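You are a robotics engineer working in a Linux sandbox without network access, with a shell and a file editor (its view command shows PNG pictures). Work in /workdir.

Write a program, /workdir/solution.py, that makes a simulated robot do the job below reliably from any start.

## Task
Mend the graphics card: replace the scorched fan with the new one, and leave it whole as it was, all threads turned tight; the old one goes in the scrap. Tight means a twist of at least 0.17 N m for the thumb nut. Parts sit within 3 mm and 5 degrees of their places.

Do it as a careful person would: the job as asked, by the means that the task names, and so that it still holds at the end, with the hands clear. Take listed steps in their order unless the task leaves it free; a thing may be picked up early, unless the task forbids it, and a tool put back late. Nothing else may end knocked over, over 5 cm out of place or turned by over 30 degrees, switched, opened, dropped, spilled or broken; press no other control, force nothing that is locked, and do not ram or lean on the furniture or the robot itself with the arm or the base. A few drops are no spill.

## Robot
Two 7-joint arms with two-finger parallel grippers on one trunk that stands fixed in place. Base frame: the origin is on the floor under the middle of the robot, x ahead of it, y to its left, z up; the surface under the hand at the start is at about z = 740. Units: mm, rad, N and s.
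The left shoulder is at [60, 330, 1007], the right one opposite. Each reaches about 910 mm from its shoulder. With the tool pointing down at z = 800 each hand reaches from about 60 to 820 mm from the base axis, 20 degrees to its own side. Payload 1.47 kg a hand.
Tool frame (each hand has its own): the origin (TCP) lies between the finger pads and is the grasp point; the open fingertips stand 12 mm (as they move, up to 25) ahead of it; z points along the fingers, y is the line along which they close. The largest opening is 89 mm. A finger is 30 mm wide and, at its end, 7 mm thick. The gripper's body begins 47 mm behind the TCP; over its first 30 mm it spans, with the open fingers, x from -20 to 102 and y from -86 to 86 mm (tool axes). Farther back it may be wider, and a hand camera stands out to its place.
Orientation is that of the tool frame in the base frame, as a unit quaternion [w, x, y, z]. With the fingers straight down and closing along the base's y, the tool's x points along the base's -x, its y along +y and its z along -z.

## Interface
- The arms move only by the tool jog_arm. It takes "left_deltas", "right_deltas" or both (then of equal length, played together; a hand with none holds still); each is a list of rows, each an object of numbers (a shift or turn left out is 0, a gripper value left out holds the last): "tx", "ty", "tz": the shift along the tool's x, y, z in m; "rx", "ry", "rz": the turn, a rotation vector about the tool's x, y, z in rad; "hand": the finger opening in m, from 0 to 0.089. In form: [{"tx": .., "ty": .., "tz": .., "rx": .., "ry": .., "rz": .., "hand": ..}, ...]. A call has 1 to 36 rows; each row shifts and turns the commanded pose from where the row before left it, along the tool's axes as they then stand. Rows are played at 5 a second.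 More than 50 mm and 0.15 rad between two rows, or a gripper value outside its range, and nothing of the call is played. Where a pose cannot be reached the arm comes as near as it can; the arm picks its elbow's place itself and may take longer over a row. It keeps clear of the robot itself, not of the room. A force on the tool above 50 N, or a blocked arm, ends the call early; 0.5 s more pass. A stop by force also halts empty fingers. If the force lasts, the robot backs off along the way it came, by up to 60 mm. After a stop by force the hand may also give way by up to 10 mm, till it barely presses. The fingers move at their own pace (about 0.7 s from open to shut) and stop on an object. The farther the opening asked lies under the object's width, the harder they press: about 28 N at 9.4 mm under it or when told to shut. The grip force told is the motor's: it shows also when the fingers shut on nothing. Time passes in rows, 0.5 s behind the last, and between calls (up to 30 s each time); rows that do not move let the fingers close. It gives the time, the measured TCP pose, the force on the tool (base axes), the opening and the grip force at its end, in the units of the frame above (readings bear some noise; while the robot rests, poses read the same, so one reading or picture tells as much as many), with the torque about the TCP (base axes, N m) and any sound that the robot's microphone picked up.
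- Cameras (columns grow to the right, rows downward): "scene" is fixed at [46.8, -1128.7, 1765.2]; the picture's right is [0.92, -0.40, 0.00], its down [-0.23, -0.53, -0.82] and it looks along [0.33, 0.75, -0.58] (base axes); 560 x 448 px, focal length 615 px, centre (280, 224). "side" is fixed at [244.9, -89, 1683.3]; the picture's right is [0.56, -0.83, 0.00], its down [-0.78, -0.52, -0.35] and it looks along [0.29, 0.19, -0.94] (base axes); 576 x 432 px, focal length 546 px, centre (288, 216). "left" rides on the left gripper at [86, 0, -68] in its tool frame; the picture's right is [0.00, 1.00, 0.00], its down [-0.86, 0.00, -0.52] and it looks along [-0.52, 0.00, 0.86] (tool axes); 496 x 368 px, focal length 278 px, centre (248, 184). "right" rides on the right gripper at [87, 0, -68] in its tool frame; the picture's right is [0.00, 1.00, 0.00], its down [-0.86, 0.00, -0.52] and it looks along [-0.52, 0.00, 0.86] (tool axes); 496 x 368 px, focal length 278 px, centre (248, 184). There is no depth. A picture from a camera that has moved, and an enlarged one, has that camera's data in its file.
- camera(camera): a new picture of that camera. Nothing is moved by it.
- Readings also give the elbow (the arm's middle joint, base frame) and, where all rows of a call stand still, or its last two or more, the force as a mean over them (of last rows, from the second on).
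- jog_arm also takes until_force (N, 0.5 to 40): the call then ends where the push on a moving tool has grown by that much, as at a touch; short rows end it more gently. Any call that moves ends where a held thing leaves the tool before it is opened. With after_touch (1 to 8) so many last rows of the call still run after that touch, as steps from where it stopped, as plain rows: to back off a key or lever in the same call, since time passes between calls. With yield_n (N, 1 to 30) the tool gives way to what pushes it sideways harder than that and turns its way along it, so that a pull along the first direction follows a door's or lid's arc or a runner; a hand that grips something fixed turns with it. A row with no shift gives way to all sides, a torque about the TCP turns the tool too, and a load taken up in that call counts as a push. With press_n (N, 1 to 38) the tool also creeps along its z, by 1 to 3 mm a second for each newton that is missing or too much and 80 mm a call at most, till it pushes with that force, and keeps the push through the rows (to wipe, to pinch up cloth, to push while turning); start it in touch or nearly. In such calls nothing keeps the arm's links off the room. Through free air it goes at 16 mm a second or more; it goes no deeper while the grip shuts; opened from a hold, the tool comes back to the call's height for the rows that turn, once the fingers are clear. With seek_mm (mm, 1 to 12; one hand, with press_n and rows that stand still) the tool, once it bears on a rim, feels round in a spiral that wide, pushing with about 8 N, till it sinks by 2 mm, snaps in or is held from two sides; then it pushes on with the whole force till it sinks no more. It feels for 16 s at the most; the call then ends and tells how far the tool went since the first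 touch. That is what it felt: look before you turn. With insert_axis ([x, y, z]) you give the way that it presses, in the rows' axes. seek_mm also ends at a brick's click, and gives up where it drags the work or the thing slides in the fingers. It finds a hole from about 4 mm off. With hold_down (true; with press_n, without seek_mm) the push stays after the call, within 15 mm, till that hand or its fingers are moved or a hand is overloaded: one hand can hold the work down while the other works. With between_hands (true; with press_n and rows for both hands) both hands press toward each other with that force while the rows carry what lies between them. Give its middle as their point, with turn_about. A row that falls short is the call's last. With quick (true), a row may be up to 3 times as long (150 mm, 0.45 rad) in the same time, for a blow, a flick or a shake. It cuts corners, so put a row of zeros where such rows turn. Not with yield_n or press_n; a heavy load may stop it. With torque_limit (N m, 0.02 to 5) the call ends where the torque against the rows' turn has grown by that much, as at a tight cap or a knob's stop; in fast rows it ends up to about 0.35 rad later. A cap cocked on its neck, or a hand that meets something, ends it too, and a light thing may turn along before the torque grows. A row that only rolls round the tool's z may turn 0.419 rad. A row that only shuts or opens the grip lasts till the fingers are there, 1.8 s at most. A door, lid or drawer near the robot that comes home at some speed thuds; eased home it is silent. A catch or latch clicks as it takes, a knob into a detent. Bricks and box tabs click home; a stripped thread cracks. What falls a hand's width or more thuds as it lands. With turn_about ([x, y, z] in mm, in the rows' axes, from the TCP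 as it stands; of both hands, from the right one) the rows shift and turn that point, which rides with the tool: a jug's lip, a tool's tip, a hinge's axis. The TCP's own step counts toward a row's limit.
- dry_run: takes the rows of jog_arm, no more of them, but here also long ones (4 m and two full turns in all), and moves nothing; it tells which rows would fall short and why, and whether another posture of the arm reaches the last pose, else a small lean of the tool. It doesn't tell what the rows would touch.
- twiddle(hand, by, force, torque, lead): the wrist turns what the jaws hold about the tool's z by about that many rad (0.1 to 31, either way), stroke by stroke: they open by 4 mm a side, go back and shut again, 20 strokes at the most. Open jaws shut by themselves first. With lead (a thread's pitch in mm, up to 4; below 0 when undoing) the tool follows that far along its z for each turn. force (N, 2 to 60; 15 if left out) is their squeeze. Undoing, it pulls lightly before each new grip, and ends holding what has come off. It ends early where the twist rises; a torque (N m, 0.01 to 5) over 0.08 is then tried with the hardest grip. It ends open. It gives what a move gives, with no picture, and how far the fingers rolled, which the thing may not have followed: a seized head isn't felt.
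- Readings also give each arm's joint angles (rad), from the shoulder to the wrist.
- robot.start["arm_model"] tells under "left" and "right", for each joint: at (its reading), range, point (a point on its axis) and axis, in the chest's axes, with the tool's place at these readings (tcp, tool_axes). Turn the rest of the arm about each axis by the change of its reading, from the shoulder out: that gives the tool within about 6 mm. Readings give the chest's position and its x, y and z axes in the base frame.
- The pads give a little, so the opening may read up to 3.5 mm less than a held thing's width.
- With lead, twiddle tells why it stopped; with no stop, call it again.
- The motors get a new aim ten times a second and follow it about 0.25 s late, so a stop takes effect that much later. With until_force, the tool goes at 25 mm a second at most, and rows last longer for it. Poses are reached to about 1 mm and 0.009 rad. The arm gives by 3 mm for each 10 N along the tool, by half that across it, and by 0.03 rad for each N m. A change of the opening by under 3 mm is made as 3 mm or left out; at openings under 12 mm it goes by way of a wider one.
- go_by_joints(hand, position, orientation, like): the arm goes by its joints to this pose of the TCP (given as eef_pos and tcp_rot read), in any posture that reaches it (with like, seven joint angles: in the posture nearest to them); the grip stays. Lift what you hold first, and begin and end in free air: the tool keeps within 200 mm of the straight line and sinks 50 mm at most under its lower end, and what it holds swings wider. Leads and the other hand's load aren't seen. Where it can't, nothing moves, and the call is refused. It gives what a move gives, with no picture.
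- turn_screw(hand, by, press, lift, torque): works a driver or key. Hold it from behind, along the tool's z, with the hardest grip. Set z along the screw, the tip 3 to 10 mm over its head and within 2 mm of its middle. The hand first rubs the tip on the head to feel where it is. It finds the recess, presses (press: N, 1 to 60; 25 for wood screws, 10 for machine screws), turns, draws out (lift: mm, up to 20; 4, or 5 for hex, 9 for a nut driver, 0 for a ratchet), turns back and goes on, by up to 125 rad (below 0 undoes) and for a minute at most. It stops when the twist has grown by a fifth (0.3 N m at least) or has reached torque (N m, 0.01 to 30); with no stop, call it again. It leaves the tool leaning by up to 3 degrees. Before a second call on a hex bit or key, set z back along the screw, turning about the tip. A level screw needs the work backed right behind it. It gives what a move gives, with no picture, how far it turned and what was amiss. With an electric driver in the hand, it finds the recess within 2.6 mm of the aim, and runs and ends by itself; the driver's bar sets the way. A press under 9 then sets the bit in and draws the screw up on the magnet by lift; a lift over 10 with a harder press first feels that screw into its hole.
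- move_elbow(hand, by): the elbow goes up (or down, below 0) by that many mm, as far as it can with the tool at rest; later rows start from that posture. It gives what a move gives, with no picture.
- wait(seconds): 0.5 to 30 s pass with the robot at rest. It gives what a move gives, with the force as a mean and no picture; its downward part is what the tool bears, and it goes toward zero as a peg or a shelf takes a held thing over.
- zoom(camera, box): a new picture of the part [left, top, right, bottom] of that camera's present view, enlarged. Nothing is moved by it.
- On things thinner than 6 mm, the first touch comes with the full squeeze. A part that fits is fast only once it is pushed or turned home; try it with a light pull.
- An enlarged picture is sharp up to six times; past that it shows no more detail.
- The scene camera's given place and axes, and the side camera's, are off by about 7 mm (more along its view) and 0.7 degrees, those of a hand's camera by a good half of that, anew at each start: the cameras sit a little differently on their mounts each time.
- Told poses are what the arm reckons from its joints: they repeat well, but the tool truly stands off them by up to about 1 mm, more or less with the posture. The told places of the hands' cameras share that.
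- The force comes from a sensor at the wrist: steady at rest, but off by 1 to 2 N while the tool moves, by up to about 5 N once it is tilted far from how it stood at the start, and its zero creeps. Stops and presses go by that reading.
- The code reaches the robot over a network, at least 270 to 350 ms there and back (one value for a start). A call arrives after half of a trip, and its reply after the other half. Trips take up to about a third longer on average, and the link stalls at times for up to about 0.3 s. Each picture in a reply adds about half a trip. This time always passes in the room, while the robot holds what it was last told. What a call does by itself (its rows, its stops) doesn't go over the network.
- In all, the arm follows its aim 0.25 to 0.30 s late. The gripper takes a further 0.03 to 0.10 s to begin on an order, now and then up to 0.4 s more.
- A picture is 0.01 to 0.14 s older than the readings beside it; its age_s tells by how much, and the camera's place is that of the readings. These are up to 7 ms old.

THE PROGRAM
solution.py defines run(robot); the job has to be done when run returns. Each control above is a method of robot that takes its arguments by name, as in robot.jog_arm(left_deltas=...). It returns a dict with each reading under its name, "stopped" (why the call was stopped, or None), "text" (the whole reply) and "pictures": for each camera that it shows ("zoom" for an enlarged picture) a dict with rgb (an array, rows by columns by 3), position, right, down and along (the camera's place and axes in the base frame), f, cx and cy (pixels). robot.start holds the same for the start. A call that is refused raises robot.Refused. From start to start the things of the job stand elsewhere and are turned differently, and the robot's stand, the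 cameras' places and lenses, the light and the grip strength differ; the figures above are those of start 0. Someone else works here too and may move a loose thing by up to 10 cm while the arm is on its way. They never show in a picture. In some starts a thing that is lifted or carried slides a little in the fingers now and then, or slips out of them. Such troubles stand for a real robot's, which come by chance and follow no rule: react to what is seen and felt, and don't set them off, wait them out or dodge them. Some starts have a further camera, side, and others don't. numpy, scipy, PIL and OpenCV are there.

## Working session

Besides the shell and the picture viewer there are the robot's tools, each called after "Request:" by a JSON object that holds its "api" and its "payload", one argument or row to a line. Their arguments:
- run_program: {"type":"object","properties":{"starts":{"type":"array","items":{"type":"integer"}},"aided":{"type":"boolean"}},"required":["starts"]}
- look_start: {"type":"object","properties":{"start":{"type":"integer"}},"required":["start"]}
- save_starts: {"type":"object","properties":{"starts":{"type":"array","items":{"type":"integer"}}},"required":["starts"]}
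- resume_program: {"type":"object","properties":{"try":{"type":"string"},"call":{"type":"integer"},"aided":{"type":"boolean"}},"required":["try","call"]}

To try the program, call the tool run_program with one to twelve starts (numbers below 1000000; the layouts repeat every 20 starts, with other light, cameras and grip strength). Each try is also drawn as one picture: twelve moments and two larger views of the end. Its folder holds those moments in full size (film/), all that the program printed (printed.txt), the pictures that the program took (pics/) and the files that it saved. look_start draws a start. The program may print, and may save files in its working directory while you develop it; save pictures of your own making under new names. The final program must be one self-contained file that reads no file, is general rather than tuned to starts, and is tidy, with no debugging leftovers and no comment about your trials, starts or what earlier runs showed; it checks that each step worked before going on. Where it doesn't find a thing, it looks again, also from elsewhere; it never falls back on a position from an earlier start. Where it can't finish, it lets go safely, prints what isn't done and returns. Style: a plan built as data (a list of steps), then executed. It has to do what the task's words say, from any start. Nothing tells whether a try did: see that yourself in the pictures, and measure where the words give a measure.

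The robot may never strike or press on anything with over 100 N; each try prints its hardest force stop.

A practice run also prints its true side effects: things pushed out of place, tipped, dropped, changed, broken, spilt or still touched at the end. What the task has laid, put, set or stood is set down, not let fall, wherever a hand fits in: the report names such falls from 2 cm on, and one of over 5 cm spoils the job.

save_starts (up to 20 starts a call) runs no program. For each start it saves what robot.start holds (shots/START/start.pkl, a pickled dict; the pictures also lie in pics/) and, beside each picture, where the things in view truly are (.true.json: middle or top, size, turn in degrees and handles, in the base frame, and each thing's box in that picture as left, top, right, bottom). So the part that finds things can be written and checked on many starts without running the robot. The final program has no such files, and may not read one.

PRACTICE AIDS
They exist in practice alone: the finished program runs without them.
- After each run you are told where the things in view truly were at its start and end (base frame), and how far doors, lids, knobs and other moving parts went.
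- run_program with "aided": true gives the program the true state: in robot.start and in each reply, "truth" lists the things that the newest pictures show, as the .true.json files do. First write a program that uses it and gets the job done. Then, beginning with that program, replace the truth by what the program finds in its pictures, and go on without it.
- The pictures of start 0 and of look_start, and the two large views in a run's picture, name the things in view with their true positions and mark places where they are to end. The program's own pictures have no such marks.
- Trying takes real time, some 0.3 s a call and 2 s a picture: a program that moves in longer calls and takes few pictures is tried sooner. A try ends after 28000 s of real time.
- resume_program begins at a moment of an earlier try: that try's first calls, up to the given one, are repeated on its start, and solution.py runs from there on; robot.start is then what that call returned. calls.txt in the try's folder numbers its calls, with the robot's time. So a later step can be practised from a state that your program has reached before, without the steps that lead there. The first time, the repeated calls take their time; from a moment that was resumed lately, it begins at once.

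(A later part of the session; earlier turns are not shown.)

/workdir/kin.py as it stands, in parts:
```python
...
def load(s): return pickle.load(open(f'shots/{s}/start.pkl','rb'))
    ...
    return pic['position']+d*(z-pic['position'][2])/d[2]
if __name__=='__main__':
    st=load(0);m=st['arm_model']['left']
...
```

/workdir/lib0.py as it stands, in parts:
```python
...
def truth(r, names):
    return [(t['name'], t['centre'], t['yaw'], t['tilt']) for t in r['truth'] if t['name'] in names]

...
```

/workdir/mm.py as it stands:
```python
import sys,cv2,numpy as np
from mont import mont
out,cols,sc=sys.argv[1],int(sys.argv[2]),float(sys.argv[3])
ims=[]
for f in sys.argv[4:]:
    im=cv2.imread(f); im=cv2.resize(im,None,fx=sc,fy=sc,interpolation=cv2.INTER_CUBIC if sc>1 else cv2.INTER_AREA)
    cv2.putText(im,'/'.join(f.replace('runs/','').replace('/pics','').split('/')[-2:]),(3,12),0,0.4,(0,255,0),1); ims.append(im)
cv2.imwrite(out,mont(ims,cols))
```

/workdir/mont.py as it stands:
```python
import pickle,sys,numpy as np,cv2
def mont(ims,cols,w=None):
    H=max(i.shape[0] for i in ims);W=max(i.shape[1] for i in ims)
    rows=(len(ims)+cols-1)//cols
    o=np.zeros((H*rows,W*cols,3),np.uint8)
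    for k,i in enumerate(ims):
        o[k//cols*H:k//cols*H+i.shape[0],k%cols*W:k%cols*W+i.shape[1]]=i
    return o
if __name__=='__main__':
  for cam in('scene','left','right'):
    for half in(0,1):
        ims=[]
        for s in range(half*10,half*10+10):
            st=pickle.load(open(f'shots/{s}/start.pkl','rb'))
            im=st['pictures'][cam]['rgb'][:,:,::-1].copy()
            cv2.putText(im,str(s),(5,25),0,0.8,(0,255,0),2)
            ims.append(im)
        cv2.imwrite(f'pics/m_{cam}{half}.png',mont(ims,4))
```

```bash
cd /workdir && ls runs runs/015_start20 runs/015_start20/pics | head -70; cat runs/015_start20/pics/*001*left.json 2>/dev/null | head -30; python3 mm.py t.png 4 0.9 $(ls runs/015_start20/pics/*left.png | tail -10)
```

```text
runs:
002_start0
003_start0
004_start0
005_start0
006_start0
007_start0
008_start0
009_start0
010_start0
011_start0
012_start0
013_start0
014_start0
015_start20
015_start21
015_start22
015_start23
015_start24
015_start25
015_start26
015_start27
015_start28
015_start29

runs/015_start20:
calls.txt
film
film.png
pics
printed.txt
solution.py
truth.json

runs/015_start20/pics:
000_left.json
000_left.png
000_right.json
000_right.png
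000_scene.json
000_scene.png
000_side.json
000_side.png
005_left.json
005_left.png
007_left.json
007_left.png
010_left.json
010_left.png
012_left.json
012_left.png
014_left.json
014_left.png
017_left.json
017_left.png
020_left.json
020_left.png
022_left.json
022_left.png
025_left.json
025_left.png
027_left.json
027_left.png
```

View /workdir/t.png

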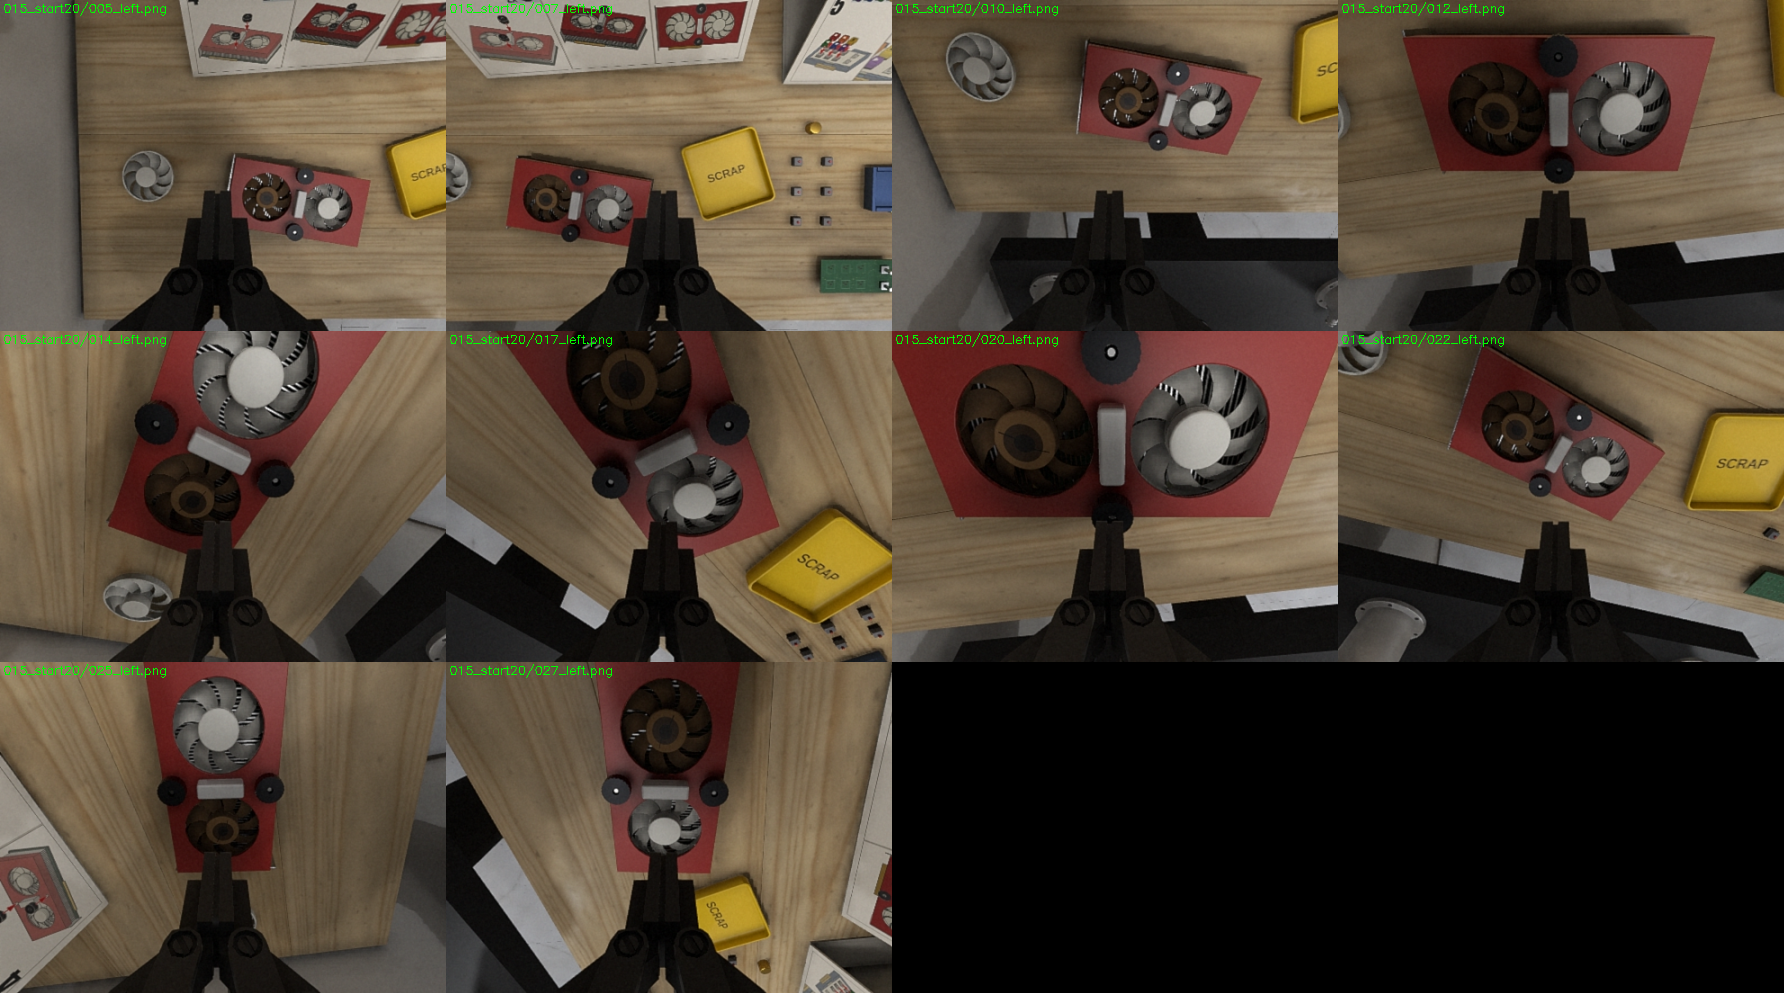

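```bash
cd /workdir && python3 - <<'E'
import glob,os
fs=[]
for s in range(21,30):
    l=sorted(glob.glob(f'runs/015_start{s}/pics/*left.png'))[1:3]
    fs+=l
os.system('python3 mm.py t.png 6 0.65 '+' '.join(fs))
E
cat runs/015_start20/pics/012_left.json; python3 -c "
import json
t=json.load(open('runs/015_start20/truth.json'))
print(t.keys()); print(t['s0'])"
```

```text
{"position": [573.4, 124.6, 968.5], "right": [-0.1724, -0.985, -0.0016], "down": [-0.8442, 0.1469, 0.5155], "along": [-0.5076, 0.0903, -0.8568], "f": 277.5, "cx": 248.0, "cy": 184.0, "age_s": 0.038}dict_keys(['s0', 's1', 's2', 'c0900', 'c-1.1880', 'c1.1880', 'c0850', 'c0.5970', 'c-1.6930', 'c1.6930'])
[{'name': 'graphics card', 'centre': [506.0, 137.0, 769.0], 'size': [212.0, 116.0, 59.0], 'yaw': -100.0, 'tilt': 0, 'foot_top_z': [740.0, 799.0]}, {'name': 'fan shroud', 'centre': [508.0, 136.0, 784.0], 'size': [206.0, 104.0, 36.0], 'yaw': -100.0, 'tilt': 0, 'foot_top_z': [766.0, 802.0]}, {'name': 'fan', 'centre': [545.0, 372.0, 750.0], 'size': [84.0, 84.0, 21.0], 'yaw': 153.0, 'tilt': 0, 'foot_top_z': [740.0, 761.0]}, {'name': 'fan', 'centre': [499.0, 89.0, 778.0], 'size': [84.0, 84.0, 21.0], 'yaw': -100.0, 'tilt': 0, 'foot_top_z': [768.0, 789.0]}, {'name': 'thumb nut', 'centre': [466.0, 143.0, 794.0], 'size': [24.0, 24.0, 16.0], 'yaw': -100.0, 'tilt': 0, 'foot_top_z': [786.0, 802.0]}, {'name': 'thumb nut', 'centre': [549.0, 128.0, 794.0], 'size': [24.0, 24.0, 16.0], 'yaw': -100.0, 'tilt': 0, 'foot_top_z': [786.0, 802.0]}, {'name': 'scorched fan', 'centre': [516.0, 182.0, 778.0], 'size': [84.0, 84.0, 21.0], 'yaw': -100.0, 'tilt': 0, 'foot_top_z': [768.0, 789.0]}, {'name': 'scrap', 'top': [550.0, -98.0, 744.0], 'size': [114.0, 114.0], 'yaw': 108.0}, {'name': 'keypad circuit board', 'centre': [380.0, -315.0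, 763.0], 'size': [124.0, 56.0, 19.0], 'yaw': -90.0, 'tilt': 0, 'foot_top_z': [754.0, 773.0]}, {'name': 'key switch', 'centre': [470.0, -265.0, 748.0], 'size': [16.0, 16.0, 16.0], 'yaw': -90.0, 'tilt': 0, 'foot_top_z': [740.0, 755.0]}, {'name': 'key switch', 'centre': [470.0, -215.0, 748.0], 'size': [16.0, 16.0, 16.0], 'yaw': -90.0, 'tilt': 0, 'foot_top_z': [740.0, 755.0]}, {'name': 'key switch', 'centre': [520.0, -265.0, 748.0], 'size': [16.0, 16.0, 16.0], 'yaw': -90.0, 'tilt': 0, 'foot_top_z': [740.0, 755.0]}, {'name': 'macro pad case', 'centre': [523.0, -400.0, 750.0], 'size': [139.0, 76.0, 21.0], 'yaw': -90.0, 'tilt': 0, 'foot_top_z': [740.0, 761.0]}, {'name': 'key switch', 'centre': [520.0, -215.0, 748.0], 'size': [16.0, 16.0, 16.0], 'yaw': -90.0, 'tilt': 0, 'foot_top_z': [740.0, 755.0]}, {'name': 'key switch', 'centre': [570.0, -265.0, 748.0], 'size': [16.0, 16.0, 16.0], 'yaw': -90.0, 'tilt': 0, 'foot_top_z': [740.0, 755.0]}, {'name': 'key switch', 'centre': [570.0, -215.0, 748.0], 'size': [16.0, 16.0, 16.0], 'yaw': -90.0, 'tilt': 0, 'foot_top_z': [740.0, 755.0]}]
```

View /workdir/t.png

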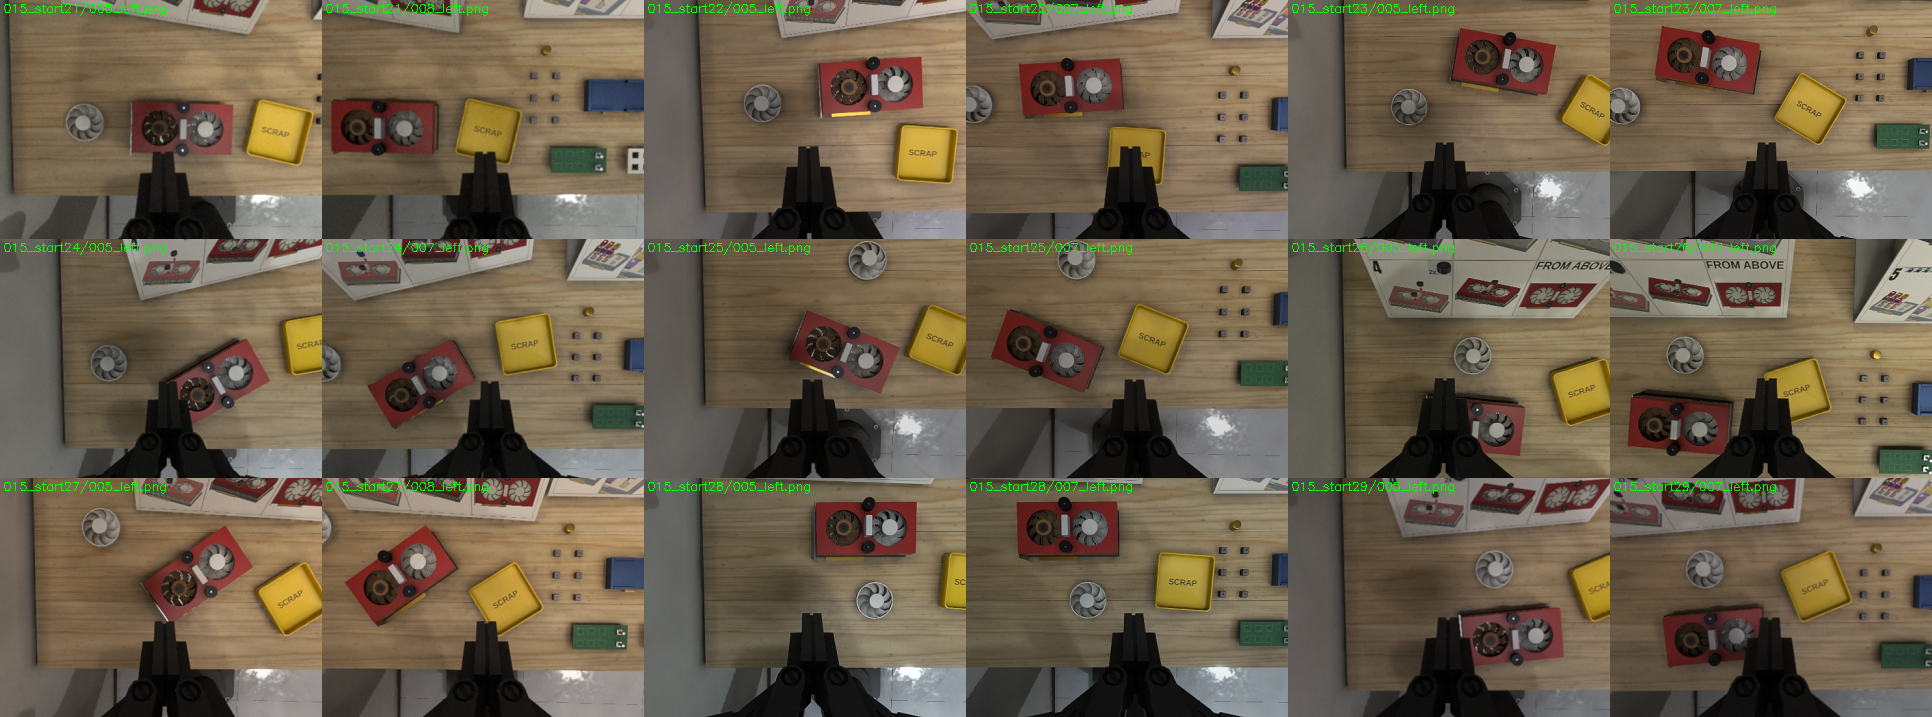

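```bash
cd /workdir && ls runs/007_start0/pics/*.png runs/009_start0/pics/*.png | tr '\n' ' ' | sed 's/runs\///g'; python3 mm.py t.png 4 0.9 runs/007_start0/pics/{193,199,239,245,258,261,263,264,266,267}*.png runs/009_start0/pics/{279,286,288,289,293,295,298,304,339,373}*.png 2>&1 | tail -1
```

```text
007_start0/pics/192_left.png 007_start0/pics/193_left.png 007_start0/pics/199_left.png 007_start0/pics/203_left.png 007_start0/pics/208_left.png 007_start0/pics/213_left.png 007_start0/pics/219_left.png 007_start0/pics/224_left.png 007_start0/pics/229_left.png 007_start0/pics/232_left.png 007_start0/pics/239_left.png 007_start0/pics/245_left.png 007_start0/pics/251_left.png 007_start0/pics/253_left.png 007_start0/pics/258_left.png 007_start0/pics/261_left.png 007_start0/pics/263_left.png 007_start0/pics/265_left.png 007_start0/pics/267_left.png 009_start0/pics/270_left.png 009_start0/pics/277_left.png 009_start0/pics/279_left.png 009_start0/pics/284_left.png 009_start0/pics/286_left.png 009_start0/pics/288_left.png 009_start0/pics/291_left.png 009_start0/pics/293_left.png 009_start0/pics/295_left.png 009_start0/pics/298_left.png 009_start0/pics/302_left.png 009_start0/pics/304_left.png 009_start0/pics/308_left.png 009_start0/pics/314_left.png 009_start0/pics/319_left.png 009_start0/pics/324_left.png 009_start0/pics/326_left.png 009_start0/pics/329_left.png 009_start0/pics/331_left.png 009_start0/pics/339_left.png 009_start0/pics/343_left.png 009_start0/pics/348_left.png 009_start0/pics/354_left.png 009_start0/pics/358_left.png 009_start0/pics/360_left.png 009_start0/pics/363_left.png 009_start0/pics/365_left.png 009_start0/pics/368_left.png 009_start0/pics/373_left.png 
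```

```bash
cd /workdir && python3 mm.py t.png 4 0.95 runs/007_start0/pics/{193,199,239,245,258,261,263,265}*.png runs/009_start0/pics/{279,286,288,295,298,304,339,373}*.png 2>&1 | tail -1
```

```text
(no output)
```

View /workdir/t.png

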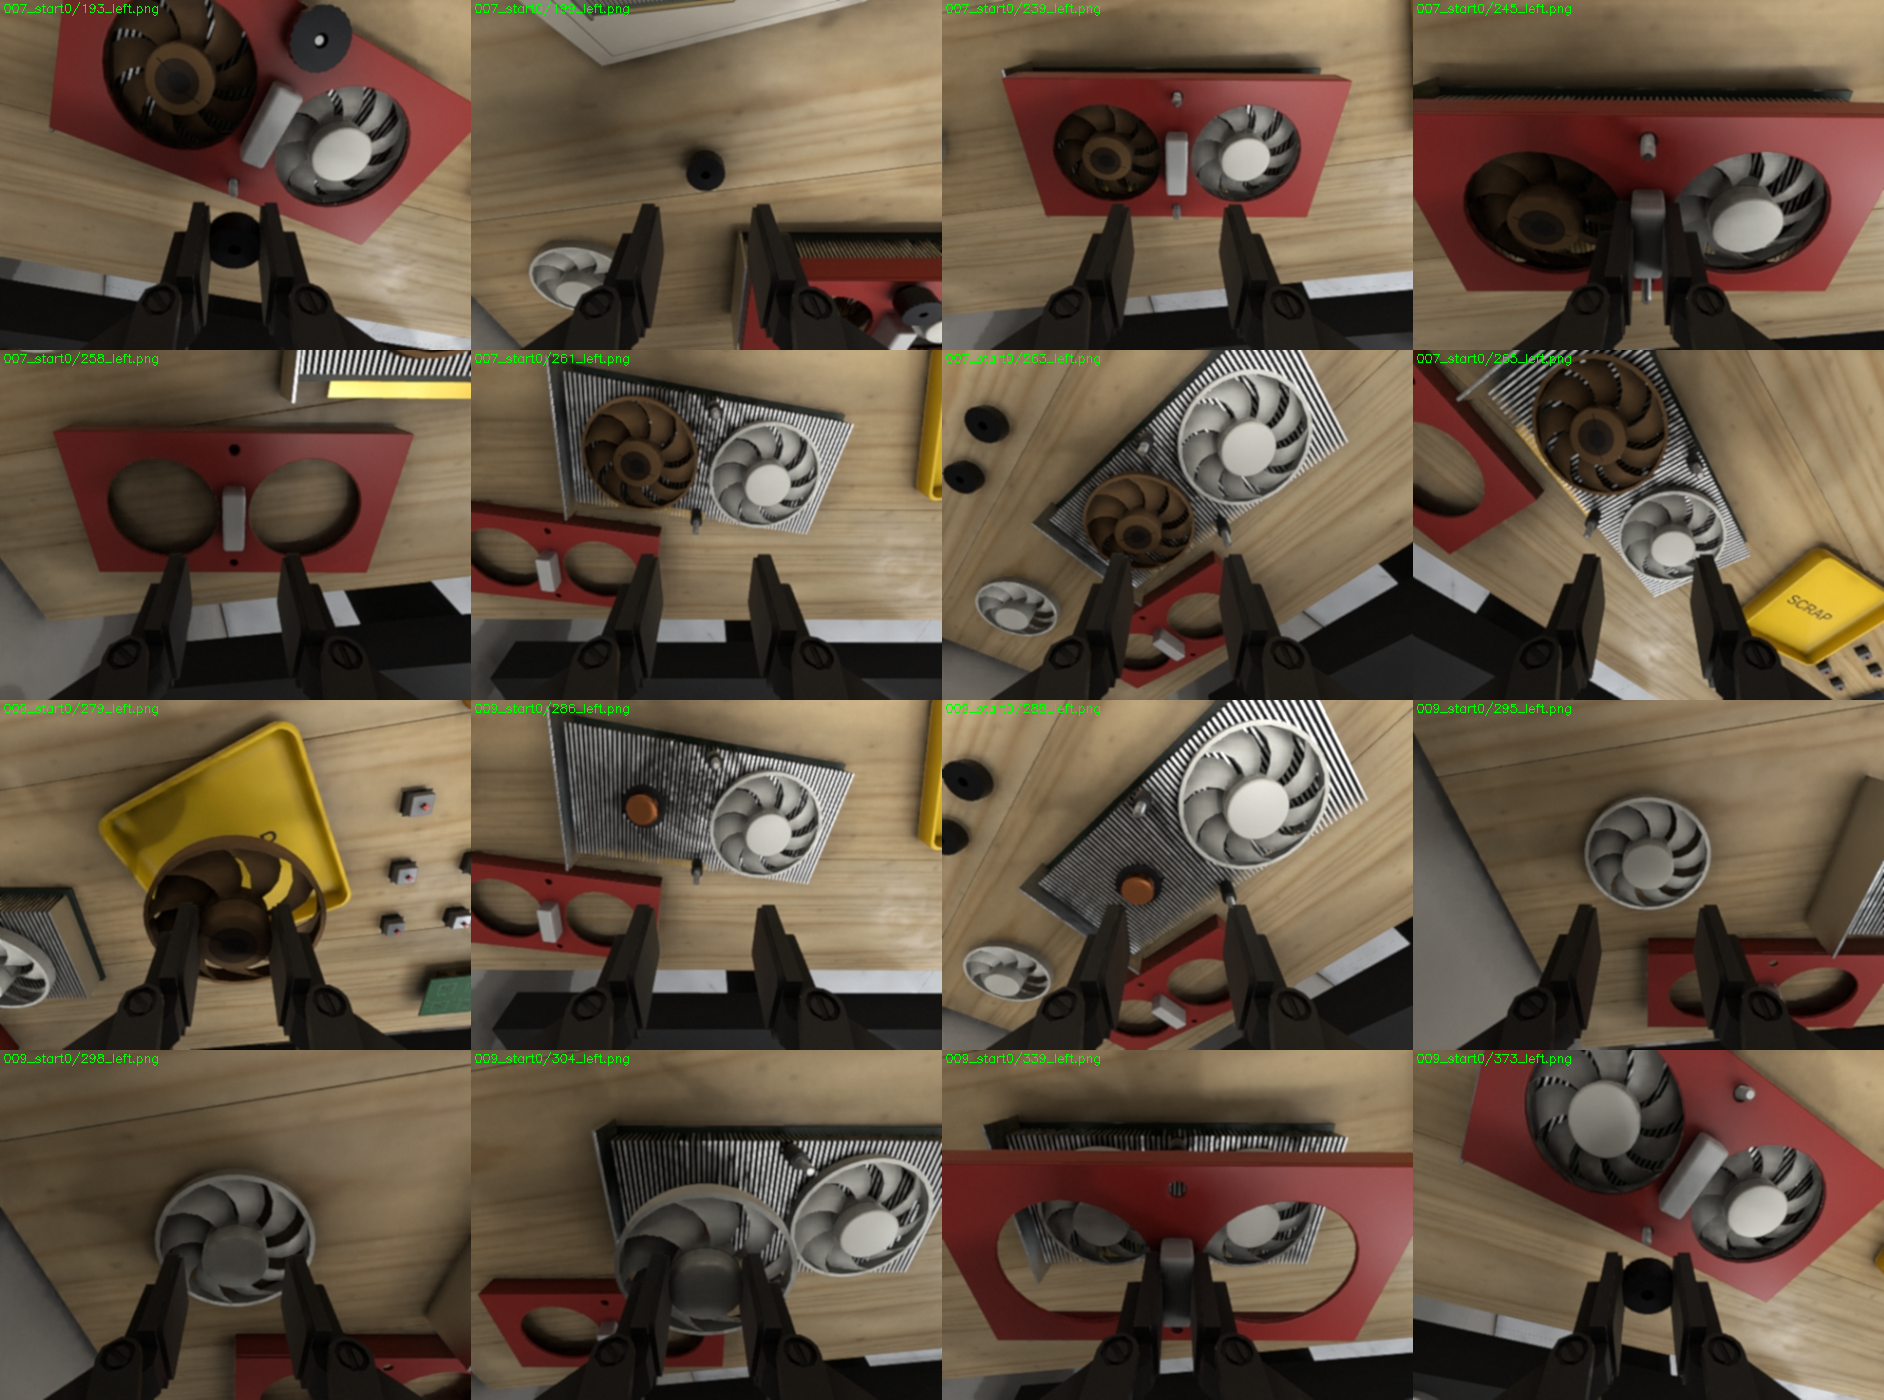

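```bash
mkdir -p /workdir/dev && cd /workdir/dev && cat > data.py <<'E'
import json,glob,cv2,numpy as np
def load(path):
    d=json.load(open(path.replace('.png','.json')))
    d['rgb']=cv2.imread(path)[:,:,::-1].copy()
    return d
def survey(s,run='015'):
    fs=sorted(glob.glob(f'/workdir/runs/{run}_start{s}/pics/*left.png'))[1:]
    t=json.load(open(f'/workdir/runs/{run}_start{s}/truth.json'))
    return [load(f) for f in fs], list(t.values())
def get(t,name):
    return [x for x in t if x['name']==name]
def mont(ims,cols):
    h=max(i.shape[0] for i in ims); w=max(i.shape[1] for i in ims)
    rows=(len(ims)+cols-1)//cols
    o=np.zeros((rows*h,cols*w,3),np.uint8)
    for k,i in enumerate(ims):
        if i.ndim==2: i=np.dstack([i]*3)
        o[k//cols*h:k//cols*h+i.shape[0],k%cols*w:k%cols*w+i.shape[1]]=i
    return o
def save(ims,cols,name='/workdir/t.png'):
    cv2.imwrite(name,mont([np.clip(i,0,255).astype(np.uint8) for i in ims],cols)[:,:,::-1])
E
cat > v0.py <<'E'
import math, numpy as np, cv2
from scipy.optimize import least_squares
from scipy.spatial.transform import Rotation

def turn(v): return Rotation.from_rotvec(v).as_matrix()
def yawed(a): return turn([0,0,a])

class View:
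    def __init__(s,pic):
        s.rgb=np.asarray(pic['rgb'],np.float32)
        s.place=np.array(pic['position'],float)
        s.axes=np.array([pic['right'],pic['down'],pic['along']],float).T
        s.f=pic['f']; s.c=np.array([pic['cx'],pic['cy']])-0.5
    def pose(s,m):
        return s.place+s.axes@m[:3], s.axes@turn(m[3:]/200)
    def project(s,P,m):
        C,A=s.pose(m)
        q=(P-C)@A
        return s.c+s.f*q[...,:2]/q[...,2:]

RED=np.array([1,-1,0.]); DARK=np.array([-1.,0,0])
def line(a,b,n):
    a=np.array(a,float);b=np.array(b,float)
    t=(np.arange(n)[:,None]+.5)/n
    d=(b-a)/np.linalg.norm(b-a)
    return a+(b-a)*t, np.tile([d[1],-d[0],0],(n,1))
def ring(x,y,z,r,n):
    a=np.arange(n)*2*np.pi/n
    N=np.c_[np.cos(a),np.sin(a),0*a]
    return np.array([x,y,z])+r*N,N

def shroud(d):
    L,W,r,h,rn,hn,ny=d
    out=[]
    c=[(-L,-W,0),(L,-W,0),(L,W,0),(-L,W,0)]
    for i in range(4):
        P,N=line(c[i],c[(i+1)%4],40 if i%2==0 else 24); out.append((P,N,RED,1))
    for s in(-1,1):
        P,N=ring(s*h,0,0,r,60); out.append((P,-N,RED,1))
    for s in(-1,1):
        P,N=ring(0,s*ny,hn,rn,24); out.append((P,N,DARK,1))
        P,N=ring(0,s*ny,0,rn,24); out.append((P,N,DARK,-1))
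    P=np.vstack([o[0] for o in out]);N=np.vstack([o[1] for o in out])
    K=np.vstack([np.tile(o[2],(len(o[0]),1)) for o in out]);S=np.concatenate([np.full(len(o[0]),o[3]) for o in out])
    G=np.concatenate([np.full(len(o[0]),i) for i,o in enumerate(out)])
    return P,N,K,S,G

def edges(v,m,P,N,K,S,reach):
    C,_=v.pose(m)
    ray=P-C; ray/=np.linalg.norm(ray,axis=1)[:,None]
    facing=(N*ray).sum(1)*S>0.02
    uv=v.project(P,m)
    T=np.cross([0,0,1],N)
    t=v.project(P+.1*T,m)-uv; t/=np.linalg.norm(t,axis=1)[:,None]
    n=np.c_[t[:,1],-t[:,0]]
    n*=np.sign(((v.project(P+.1*N,m)-uv)*n).sum(1))[:,None]
    k=np.arange(-reach-2,reach+2.01,.5)
    prof=0
    for j in(-1,0,1):
        xy=(uv[:,None]+k[None,:,None]*n[:,None]+j*t[:,None]).astype(np.float32)
        prof=prof+(cv2.remap(v.rgb,xy[...,0],xy[...,1],cv2.INTER_CUBIC,borderMode=cv2.BORDER_REPLICATE)*K[:,None]).sum(2)/3
    g=(prof[:,:-4]+prof[:,1:-3]-prof[:,3:-1]-prof[:,4:])/2
    i=np.clip(g.argmax(1),1,g.shape[1]-2); r=np.arange(len(g))
    a,b,c=g[r,i-1],g[r,i],g[r,i+1]
    off=k[i+2]+.5*np.clip((a-c)/2/np.minimum(a-2*b+c,-1e-6),-1,1)
    h,w=v.rgb.shape[:2]
    ok=facing&(b>8)&(uv>3).all(1)&(uv[:,0]<w-4)&(uv[:,1]<h-4)
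    ok&=~((uv[:,1]>205)&(abs(uv[:,0]-248)<32+np.maximum(0,uv[:,1]-260)*.9))
    return ok,uv+off[:,None]*n,n,b
E
cat > c1.py <<'E'
from data import *; from v0 import *
import sys
D0=np.array([103,52,36.5,47,12,16,42.])
def calib(views,pose,free_d=False,D=D0,freez=True):
    x=np.r_[np.zeros(6),pose,D]
    for reach in(14,8,4,3,2):
        def world(x):
            P,N,K,S,G=shroud(x[10:]); R=yawed(x[9]/100)
            return P@R.T+x[6:9],N@R.T,K,S,G
        P,N,K,S,G=world(x)
        E=[edges(v,x[:6],P,N,K,S,reach) for v in views]
        def res(x):
            P=world(x)[0]
            r=[((v.project(P[ok],x[:6])-uv[ok])*n[ok]).sum(1) for v,(ok,uv,n,b) in zip(views,E)]
            return np.concatenate(r+[x[:6]*.05,(x[10:]-D)*(0.1 if free_d and reach<5 else 100),[(x[8]-786)*1]])
        s=least_squares(res,x,loss='cauchy',f_scale=reach/8); x=s.x
    P=world(x)[0]
    per=[((v.project(P[ok],x[:6])-uv[ok])*n[ok]).sum(1) for v,(ok,uv,n,b) in zip(views,E)]
    return x,per,E,P,G
if __name__=='__main__':
  np.set_printoptions(precision=2,suppress=True,linewidth=200)
  for s in range(20,30):
    pics,tr=survey(s)
    views=[View(p) for p in pics[3:]]
    t=get(tr[-1],'fan shroud')[0]
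    x,per,E,P,G=calib(views,np.r_[t['centre'][:2],786,math.radians(t['yaw'])*100],True)
    print(s,len(views),x[:6],x[6:8]-t['centre'][:2],round(x[8],1),round(math.degrees(x[9]/100)-t['yaw'],1),x[10:],np.array([np.median(abs(p)) for p in per]))
    if s==20:
        ims=[]
        for v,(ok,uv,n,b) in list(zip(views,E))[:4]:
            im=cv2.resize(v.rgb,None,fx=2,fy=2,interpolation=cv2.INTER_CUBIC)
            for p,q in zip(v.project(P[ok],x[:6]),uv[ok]):
                cv2.circle(im,tuple(np.int32(p*2+1)),1,(0,255,0),-1); cv2.circle(im,tuple(np.int32(q*2+1)),1,(0,128,255),-1)
            ims.append(im)
        save(ims,2)
E
time python3 c1.py
```

```text
20 7 [ 2.85  3.21  0.32  0.35 -0.2  -0.11] [-0.64 -0.4 ] 786.0 0.1 [102.79  51.77  36.81  47.03  12.07  16.17  41.88] [0.29 0.15 0.17 0.15 0.13 0.11 0.16]
21 7 [-1.85 -3.75  7.53  1.12  1.39 -0.72] [-0.24 -0.3 ] 786.0 -0.3 [102.48  51.56  36.5   46.8   11.93  16.32  41.7 ] [0.22 0.24 0.28 0.32 0.22 0.25 0.24]
22 7 [-1.54 -3.27  4.25 -1.22 -0.53  1.38] [1.53 0.33] 786.1 0.1 [102.5   51.7   36.65  46.84  12.13  15.98  41.77] [0.12 0.2  0.2  0.2  0.09 0.15 0.21]
23 7 [ 1.49  0.12 -9.34  1.52  2.08 -0.76] [ 0.09 -0.15] 786.0 0.5 [103.    51.94  36.88  47.03  12.21  15.9   42.07] [0.07 0.2  0.07 0.16 0.12 0.24 0.08]
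24 7 [-3.93 -1.29 -8.43 -0.54 -0.51 -0.96] [-0.11 -0.05] 786.0 -0.1 [102.6   51.83  36.57  46.89  12.07  16.38  41.76] [0.16 0.18 0.34 0.15 0.2  0.18 0.2 ]
25 7 [-4.23  1.09  0.91 -0.37 -0.39 -0.91] [-0.27  1.36] 786.0 -0.6 [102.52  51.66  36.7   46.82  12.12  15.93  41.82] [0.1  0.11 0.17 0.11 0.11 0.17 0.1 ]
26 7 [ 1.8   2.65  2.52  0.8   0.92 -2.42] [-0.99  0.04] 786.0 0.2 [102.67  51.74  36.9   47.28  12.    16.64  41.77] [2.   1.44 2.88 0.1  0.1  0.22 0.15]
27 7 [-3.29 -0.74  1.95 -0.36  1.79 -3.31] [-0.74 -1.55] 786.0 0.9 [102.62  51.79  36.83  47.    12.04  16.06  41.93] [0.13 0.27 0.24 0.16 0.14 0.12 0.15]
28 7 [-4.03  5.13 -0.76  0.96 -0.3  -0.68] [-0.15 -0.48] 786.0 0.4 [102.59  51.77  36.73  46.89  12.09  16.25  41.82] [0.19 0.1  0.3  0.14 0.16 0.1  0.17]
29 7 [ 1.23  2.94  3.1   0.97 -0.5   0.76] [-0.26  0.7 ] 786.0 0.2 [102.59  51.66  36.65  46.87  11.93  16.46  41.76] [0.16 0.18 0.13 0.17 0.14 0.15 0.19]
real	0m11.836s
user	0m15.483s
sys	0m0.481s
```

View /workdir/t.png

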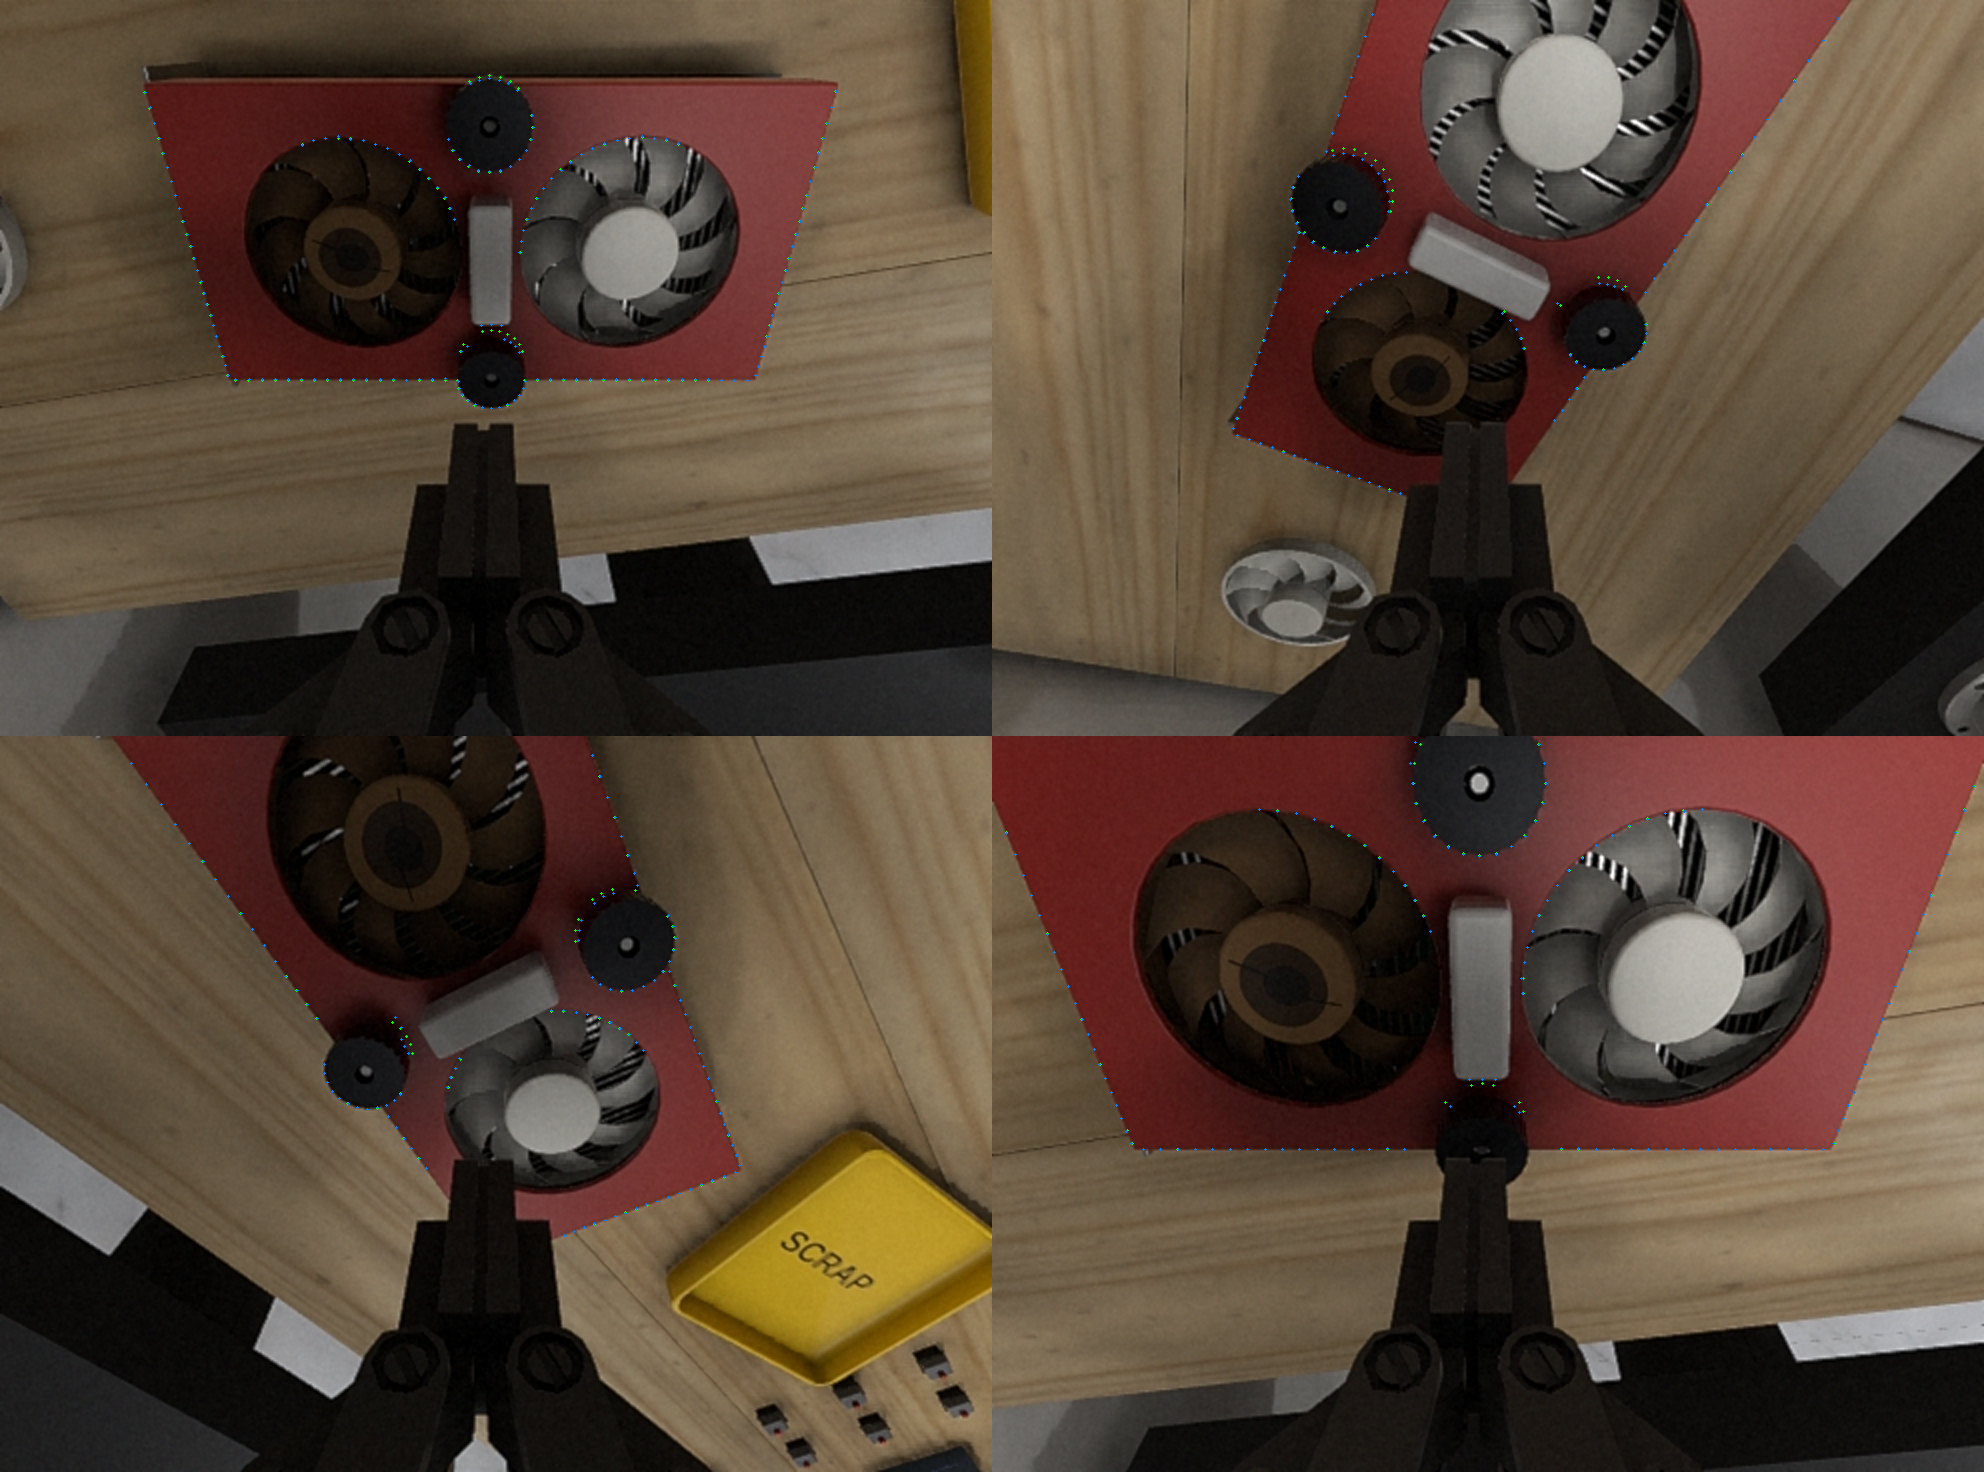

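```bash
cd /workdir && for r in 005 006 007; do echo == $r; sed -n '/^def run/,$p' runs/${r}_start0/solution.py | head -60; done; grep -n "elbow" runs/007_start0/printed.txt | cut -c1-420 | head -8; sed -n 1,12p runs/007_start0/calls.txt | cut -c1-200
```

```text
== 005
def run(robot):
    L = Arm(robot, 'left'); Rr = Arm(robot, 'right')
    Rr.go([380, -280, 1000])
    yaw = math.radians(170)
    goj(L, [466.4, 143.2, 880], down(yaw), 0.4, (1.4, 0.45, -1.0, 2.2, 0.4, 0.8, 0))
    L.jog([{'hand': 0.031}]*3)
    L.go([466.4, 143.2, 835], down(yaw-0.45))
    L.go([466.4, 143.2, 835], down(yaw-0.45))
    L.go([466.4, 143.2, 815], down(yaw-0.45), step=10, until_force=4)
    for i in range(40):
        r = L.jog([{'hand': 0}] + [{'rz': -0.3}]*3 + [{}]*1)
        a = brief(r)
        r = L.jog([{'tz': -0.001}, {}, {}]); b = r['left_wrist_force'], r['left_eef_pos']
        r = L.jog([{'tz': 0.001}, {'hand': 0.031}] + [{'rz': 0.3}]*3)
        print(i, a[:170], b)
        if i % 4 == 3:
            r = robot.camera(camera='left')
            t = truth(r, ('thumb nut', 'graphics card'))
            print(t)
== 006
def run(robot):
    L = Arm(robot, 'left')
    L.jog([{'tz': -0.003}])
    for i in range(30):
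        r = L.jog([{'hand': 0}] + [{'rz': -0.3}]*3 + [{}]*1)
        r = L.jog([{'tz': -0.0015}, {}, {}, {}]); b = r['left_wrist_force'], r['left_eef_pos'], r['left_grip_width']
        print(i, b)
        if r['left_wrist_force'][2] > -1.0:
            r = L.jog([{'tz': -0.0015}, {}, {}, {}]); b = r['left_wrist_force'], r['left_eef_pos']
            print('  more', b)
            if r['left_wrist_force'][2] > -1.0:
                r = robot.camera(camera='left'); print(truth(r, ('thumb nut', 'graphics card')))
                L.jog([{'tz': -0.002}]*15)
                r = robot.camera(camera='left'); print(truth(r, ('thumb nut', 'graphics card')))
                return
            L.jog([{'tz': 0.0015}])
        r = L.jog([{'tz': 0.0014}, {'hand': 0.031}] + [{'rz': 0.3}]*3)
        if i % 5 == 4:
            r = robot.camera(camera='left')
            print(truth(r, ('thumb nut', 'graphics card')))
== 007
def run(robot):
    L = Arm(robot, 'left')
    yaw = math.radians(171)
    robot.camera(camera='left')
    goj(L, [640, 250, 830], down(yaw), 0.4, Q0)
    L.go([640, 250, 778])
    setdown(L, 755, 40)
    robot.camera(camera='left')
    N = [548.3, 131.3]
    goj(L, N + [880], down(yaw), 0.4, Q0)
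    L.jog([{'hand': 0.030}])
    robot.camera(camera='left')
    S = 0.52
    settle(L, N + [835], down(yaw - S))
    L.go(N + [817], down(yaw - S), step=10, until_force=4)
    cyc = [{'hand': 0}] + [{'rz': -2*S/3}]*3 + [{}] + [{'hand': 0.030}] + [{'rz': 2*S/3}]*3 + [{}]
    for i in range(13):
        r = L.jog(cyc * 3)
        print(i, brief(r)[:150], r['stopped'])
        if i % 3 == 0: T(robot.camera(camera='left'), 'thumb nut', 'graphics card')
    for i in range(12):
        r = L.jog([{'hand': 0}] + [{'rz': -2*S/3}]*3 + [{}] + [{'tz': -0.003}, {}, {}, {}])
        print(i, brief(r)[:150], r['stopped'])
        if r['left_wrist_force'][2] > -1.5: break
        r = L.jog([{'tz': 0.003}, {'hand': 0.030}] + [{'rz': 2*S/3}]*3 + [{}])
    L.jog([{'tz': -0.003}]*12)
    T(robot.camera(camera='left'))
    goj(L, [640, 200, 850], down(yaw), 0.4, Q0)
    L.go([640, 200, 778])
    setdown(L, 755, 40)
    goj(L, [506.5, 137.7, 880], down(yaw), 0.4, Q0)
    T(robot.camera(camera='left'))
    settle(L, [506.5, 137.7, 835], down(yaw))
    L.go([506.5, 137.7, 814], down(yaw), step=10, until_force=4)
    r = L.jog([{'hand': 0}, {}, {}, {}]); print(brief(r)[:200])
    robot.camera(camera='left')
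    for i in range(4):
        r = L.jog([{'tz': -0.002}]*(1+i) + [{}]*3); print(brief(r)[:200])
    L.go([506.5, 137.7, 880])
    T(robot.camera(camera='left'))
    goj(L, [400, 290, 880], down(yaw), 0.5, Q0)
    T(robot.camera(camera='left'))
    r = L.go([400, 290, 800]); print(brief(r))
    setdown(L, 775, 40)
    T(robot.camera(camera='left'))
    for p, y in (([490, 137, 900], 180), ([506, 150, 880], 130), ([506, 130, 880], 230), ([514, 185, 850], 171)):
        goj(L, p, down(math.radians(y)), 0.4, Q0)
        T(robot.camera(camera='left'))
1:goj [ 0.72  0.66 -0.71  1.7   0.51  0.97 -0.34] 0.0 time_s: 306.1 | eef_pos: [640.5, 249.8, 829.8] | tcp_rot: [0.001, 0.997, -0.078, 0.0] | wrist_force: [-0.2, 0.1, 0.4] | ft_torque: [-0.03, -0.03, -0.01] | grip_width: 22.4 | finger_force: 28.1 | joint angles: [0.682, 0.649, -0.663, 1.695, 0.471, 0.965, -0.316] | elbow: [243.0, 222.9, 1214.8]
5:goj [ 1.29  0.49 -1.02  1.92  0.49  1.01 -0.11] 0.0 time_s: 314.6 | eef_pos: [548.2, 131.7, 879.7] | tcp_rot: [-0.003, 0.997, -0.077, 0.0] | wrist_force: [-0.6, 0.0, 0.6] | ft_torque: [-0.01, -0.09, 0.0] | grip_width: 39.5 | finger_force: 0.1 | joint angles: [1.306, 0.508, -1.042, 1.918, 0.51, 1.014, -0.117] | elbow: [147.0, 182.0, 1250.1]
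29:goj [ 0.79  0.66 -0.71  1.64  0.49  1.03 -0.23] 0.0 time_s: 447.1 | eef_pos: [640.2, 200.0, 850.7] | tcp_rot: [0.0, 0.997, -0.081, 0.001] | wrist_force: [-0.3, -0.2, 0.6] | ft_torque: [0.05, -0.05, 0.0] | grip_width: 22.0 | finger_force: 28.2 | joint angles: [0.752, 0.642, -0.665, 1.637, 0.45, 1.019, -0.218] | elbow: [233.9, 210.9, 1217.0]
33:goj [ 1.56  0.44 -1.24  2.09  0.51  0.97 -0.12] 0.0 time_s: 455.9 | eef_pos: [506.3, 137.9, 880.2] | tcp_rot: [-0.002, 0.997, -0.079, 0.001] | wrist_force: [-0.3, -0.1, 0.7] | ft_torque: [0.01, -0.06, -0.01] | grip_width: 39.9 | finger_force: 0.0 | joint angles: [1.529, 0.4, -1.201, 2.093, 0.459, 0.949, -0.082] | elbow: [113.9, 201.0, 1270.0]
45:goj [-0.97 -0.61  1.06  2.58  0.64  0.99 -0.54] 0.0 time_s: 477.3 | eef_pos: [400.2, 290.3, 879.9] | tcp_rot: [0.001, 0.997, -0.077, 0.001] | wrist_force: [-0.4, -0.2, -0.1] | ft_torque: [0.03, -0.05, 0.0] | grip_width: 12.9 | finger_force: 28.3 | joint angles: [-0.923, -0.567, 1.018, 2.59, 0.593, 0.963, -0.504] | elbow: [14.7, 195.9, 1268.9]
48:time_s: 479.2 | eef_pos: [399.5, 289.3, 800.7] | tcp_rot: [0.001, 0.997, -0.078, 0.001] | wrist_force: [-0.2, -0.2, 0.4] | ft_torque: [0.02, -0.04, 0.0] | grip_width: 12.9 | finger_force: 28.1 | joint angles: [-1.143, -0.318, 1.337, 2.677, 0.559, 0.613, -0.445] | elbow: [73.0, 236.1, 1289.2]
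52:goj [ 1.73  0.42 -1.41  2.12  0.49  1.01  0.06] 0.0 time_s: 488.9 | eef_pos: [490.0, 137.0, 899.9] | tcp_rot: [0.001, 1.0, 0.002, -0.001] | wrist_force: [-0.1, -0.1, 0.9] | ft_torque: [0.01, -0.01, -0.01] | grip_width: 39.9 | finger_force: 0.1 | joint angles: [1.717, 0.382, -1.388, 2.124, 0.456, 0.997, 0.087] | elbow: [94.0, 204.9, 1274.9]
54:goj [ 1.57  0.43 -1.27  2.11  0.51  0.96 -0.86] 0.0 time_s: 491.6 | eef_pos: [505.9, 150.5, 880.2] | tcp_rot: [0.0, 0.906, -0.424, 0.0] | wrist_force: [-0.3, 0.1, 1.3] | ft_torque: [-0.02, -0.06, 0.0] | grip_width: 39.9 | finger_force: 0.1 | joint angles: [1.529, 0.382, -1.222, 2.114, 0.449, 0.941, -0.819] | elbow: [115.1, 206.1, 1272.0]
1 2.3 s jog_arm
2 6.6 s go_by_joints
3 8.7 s jog_arm
4 10.4 s jog_arm
5 11.5 s jog_arm
6 13.2 s jog_arm
7 15.3 s jog_arm
8 16.8 s jog_arm
9 18.8 s jog_arm
10 20.9 s jog_arm
11 23.2 s jog_arm
12 26.1 s jog_arm
```

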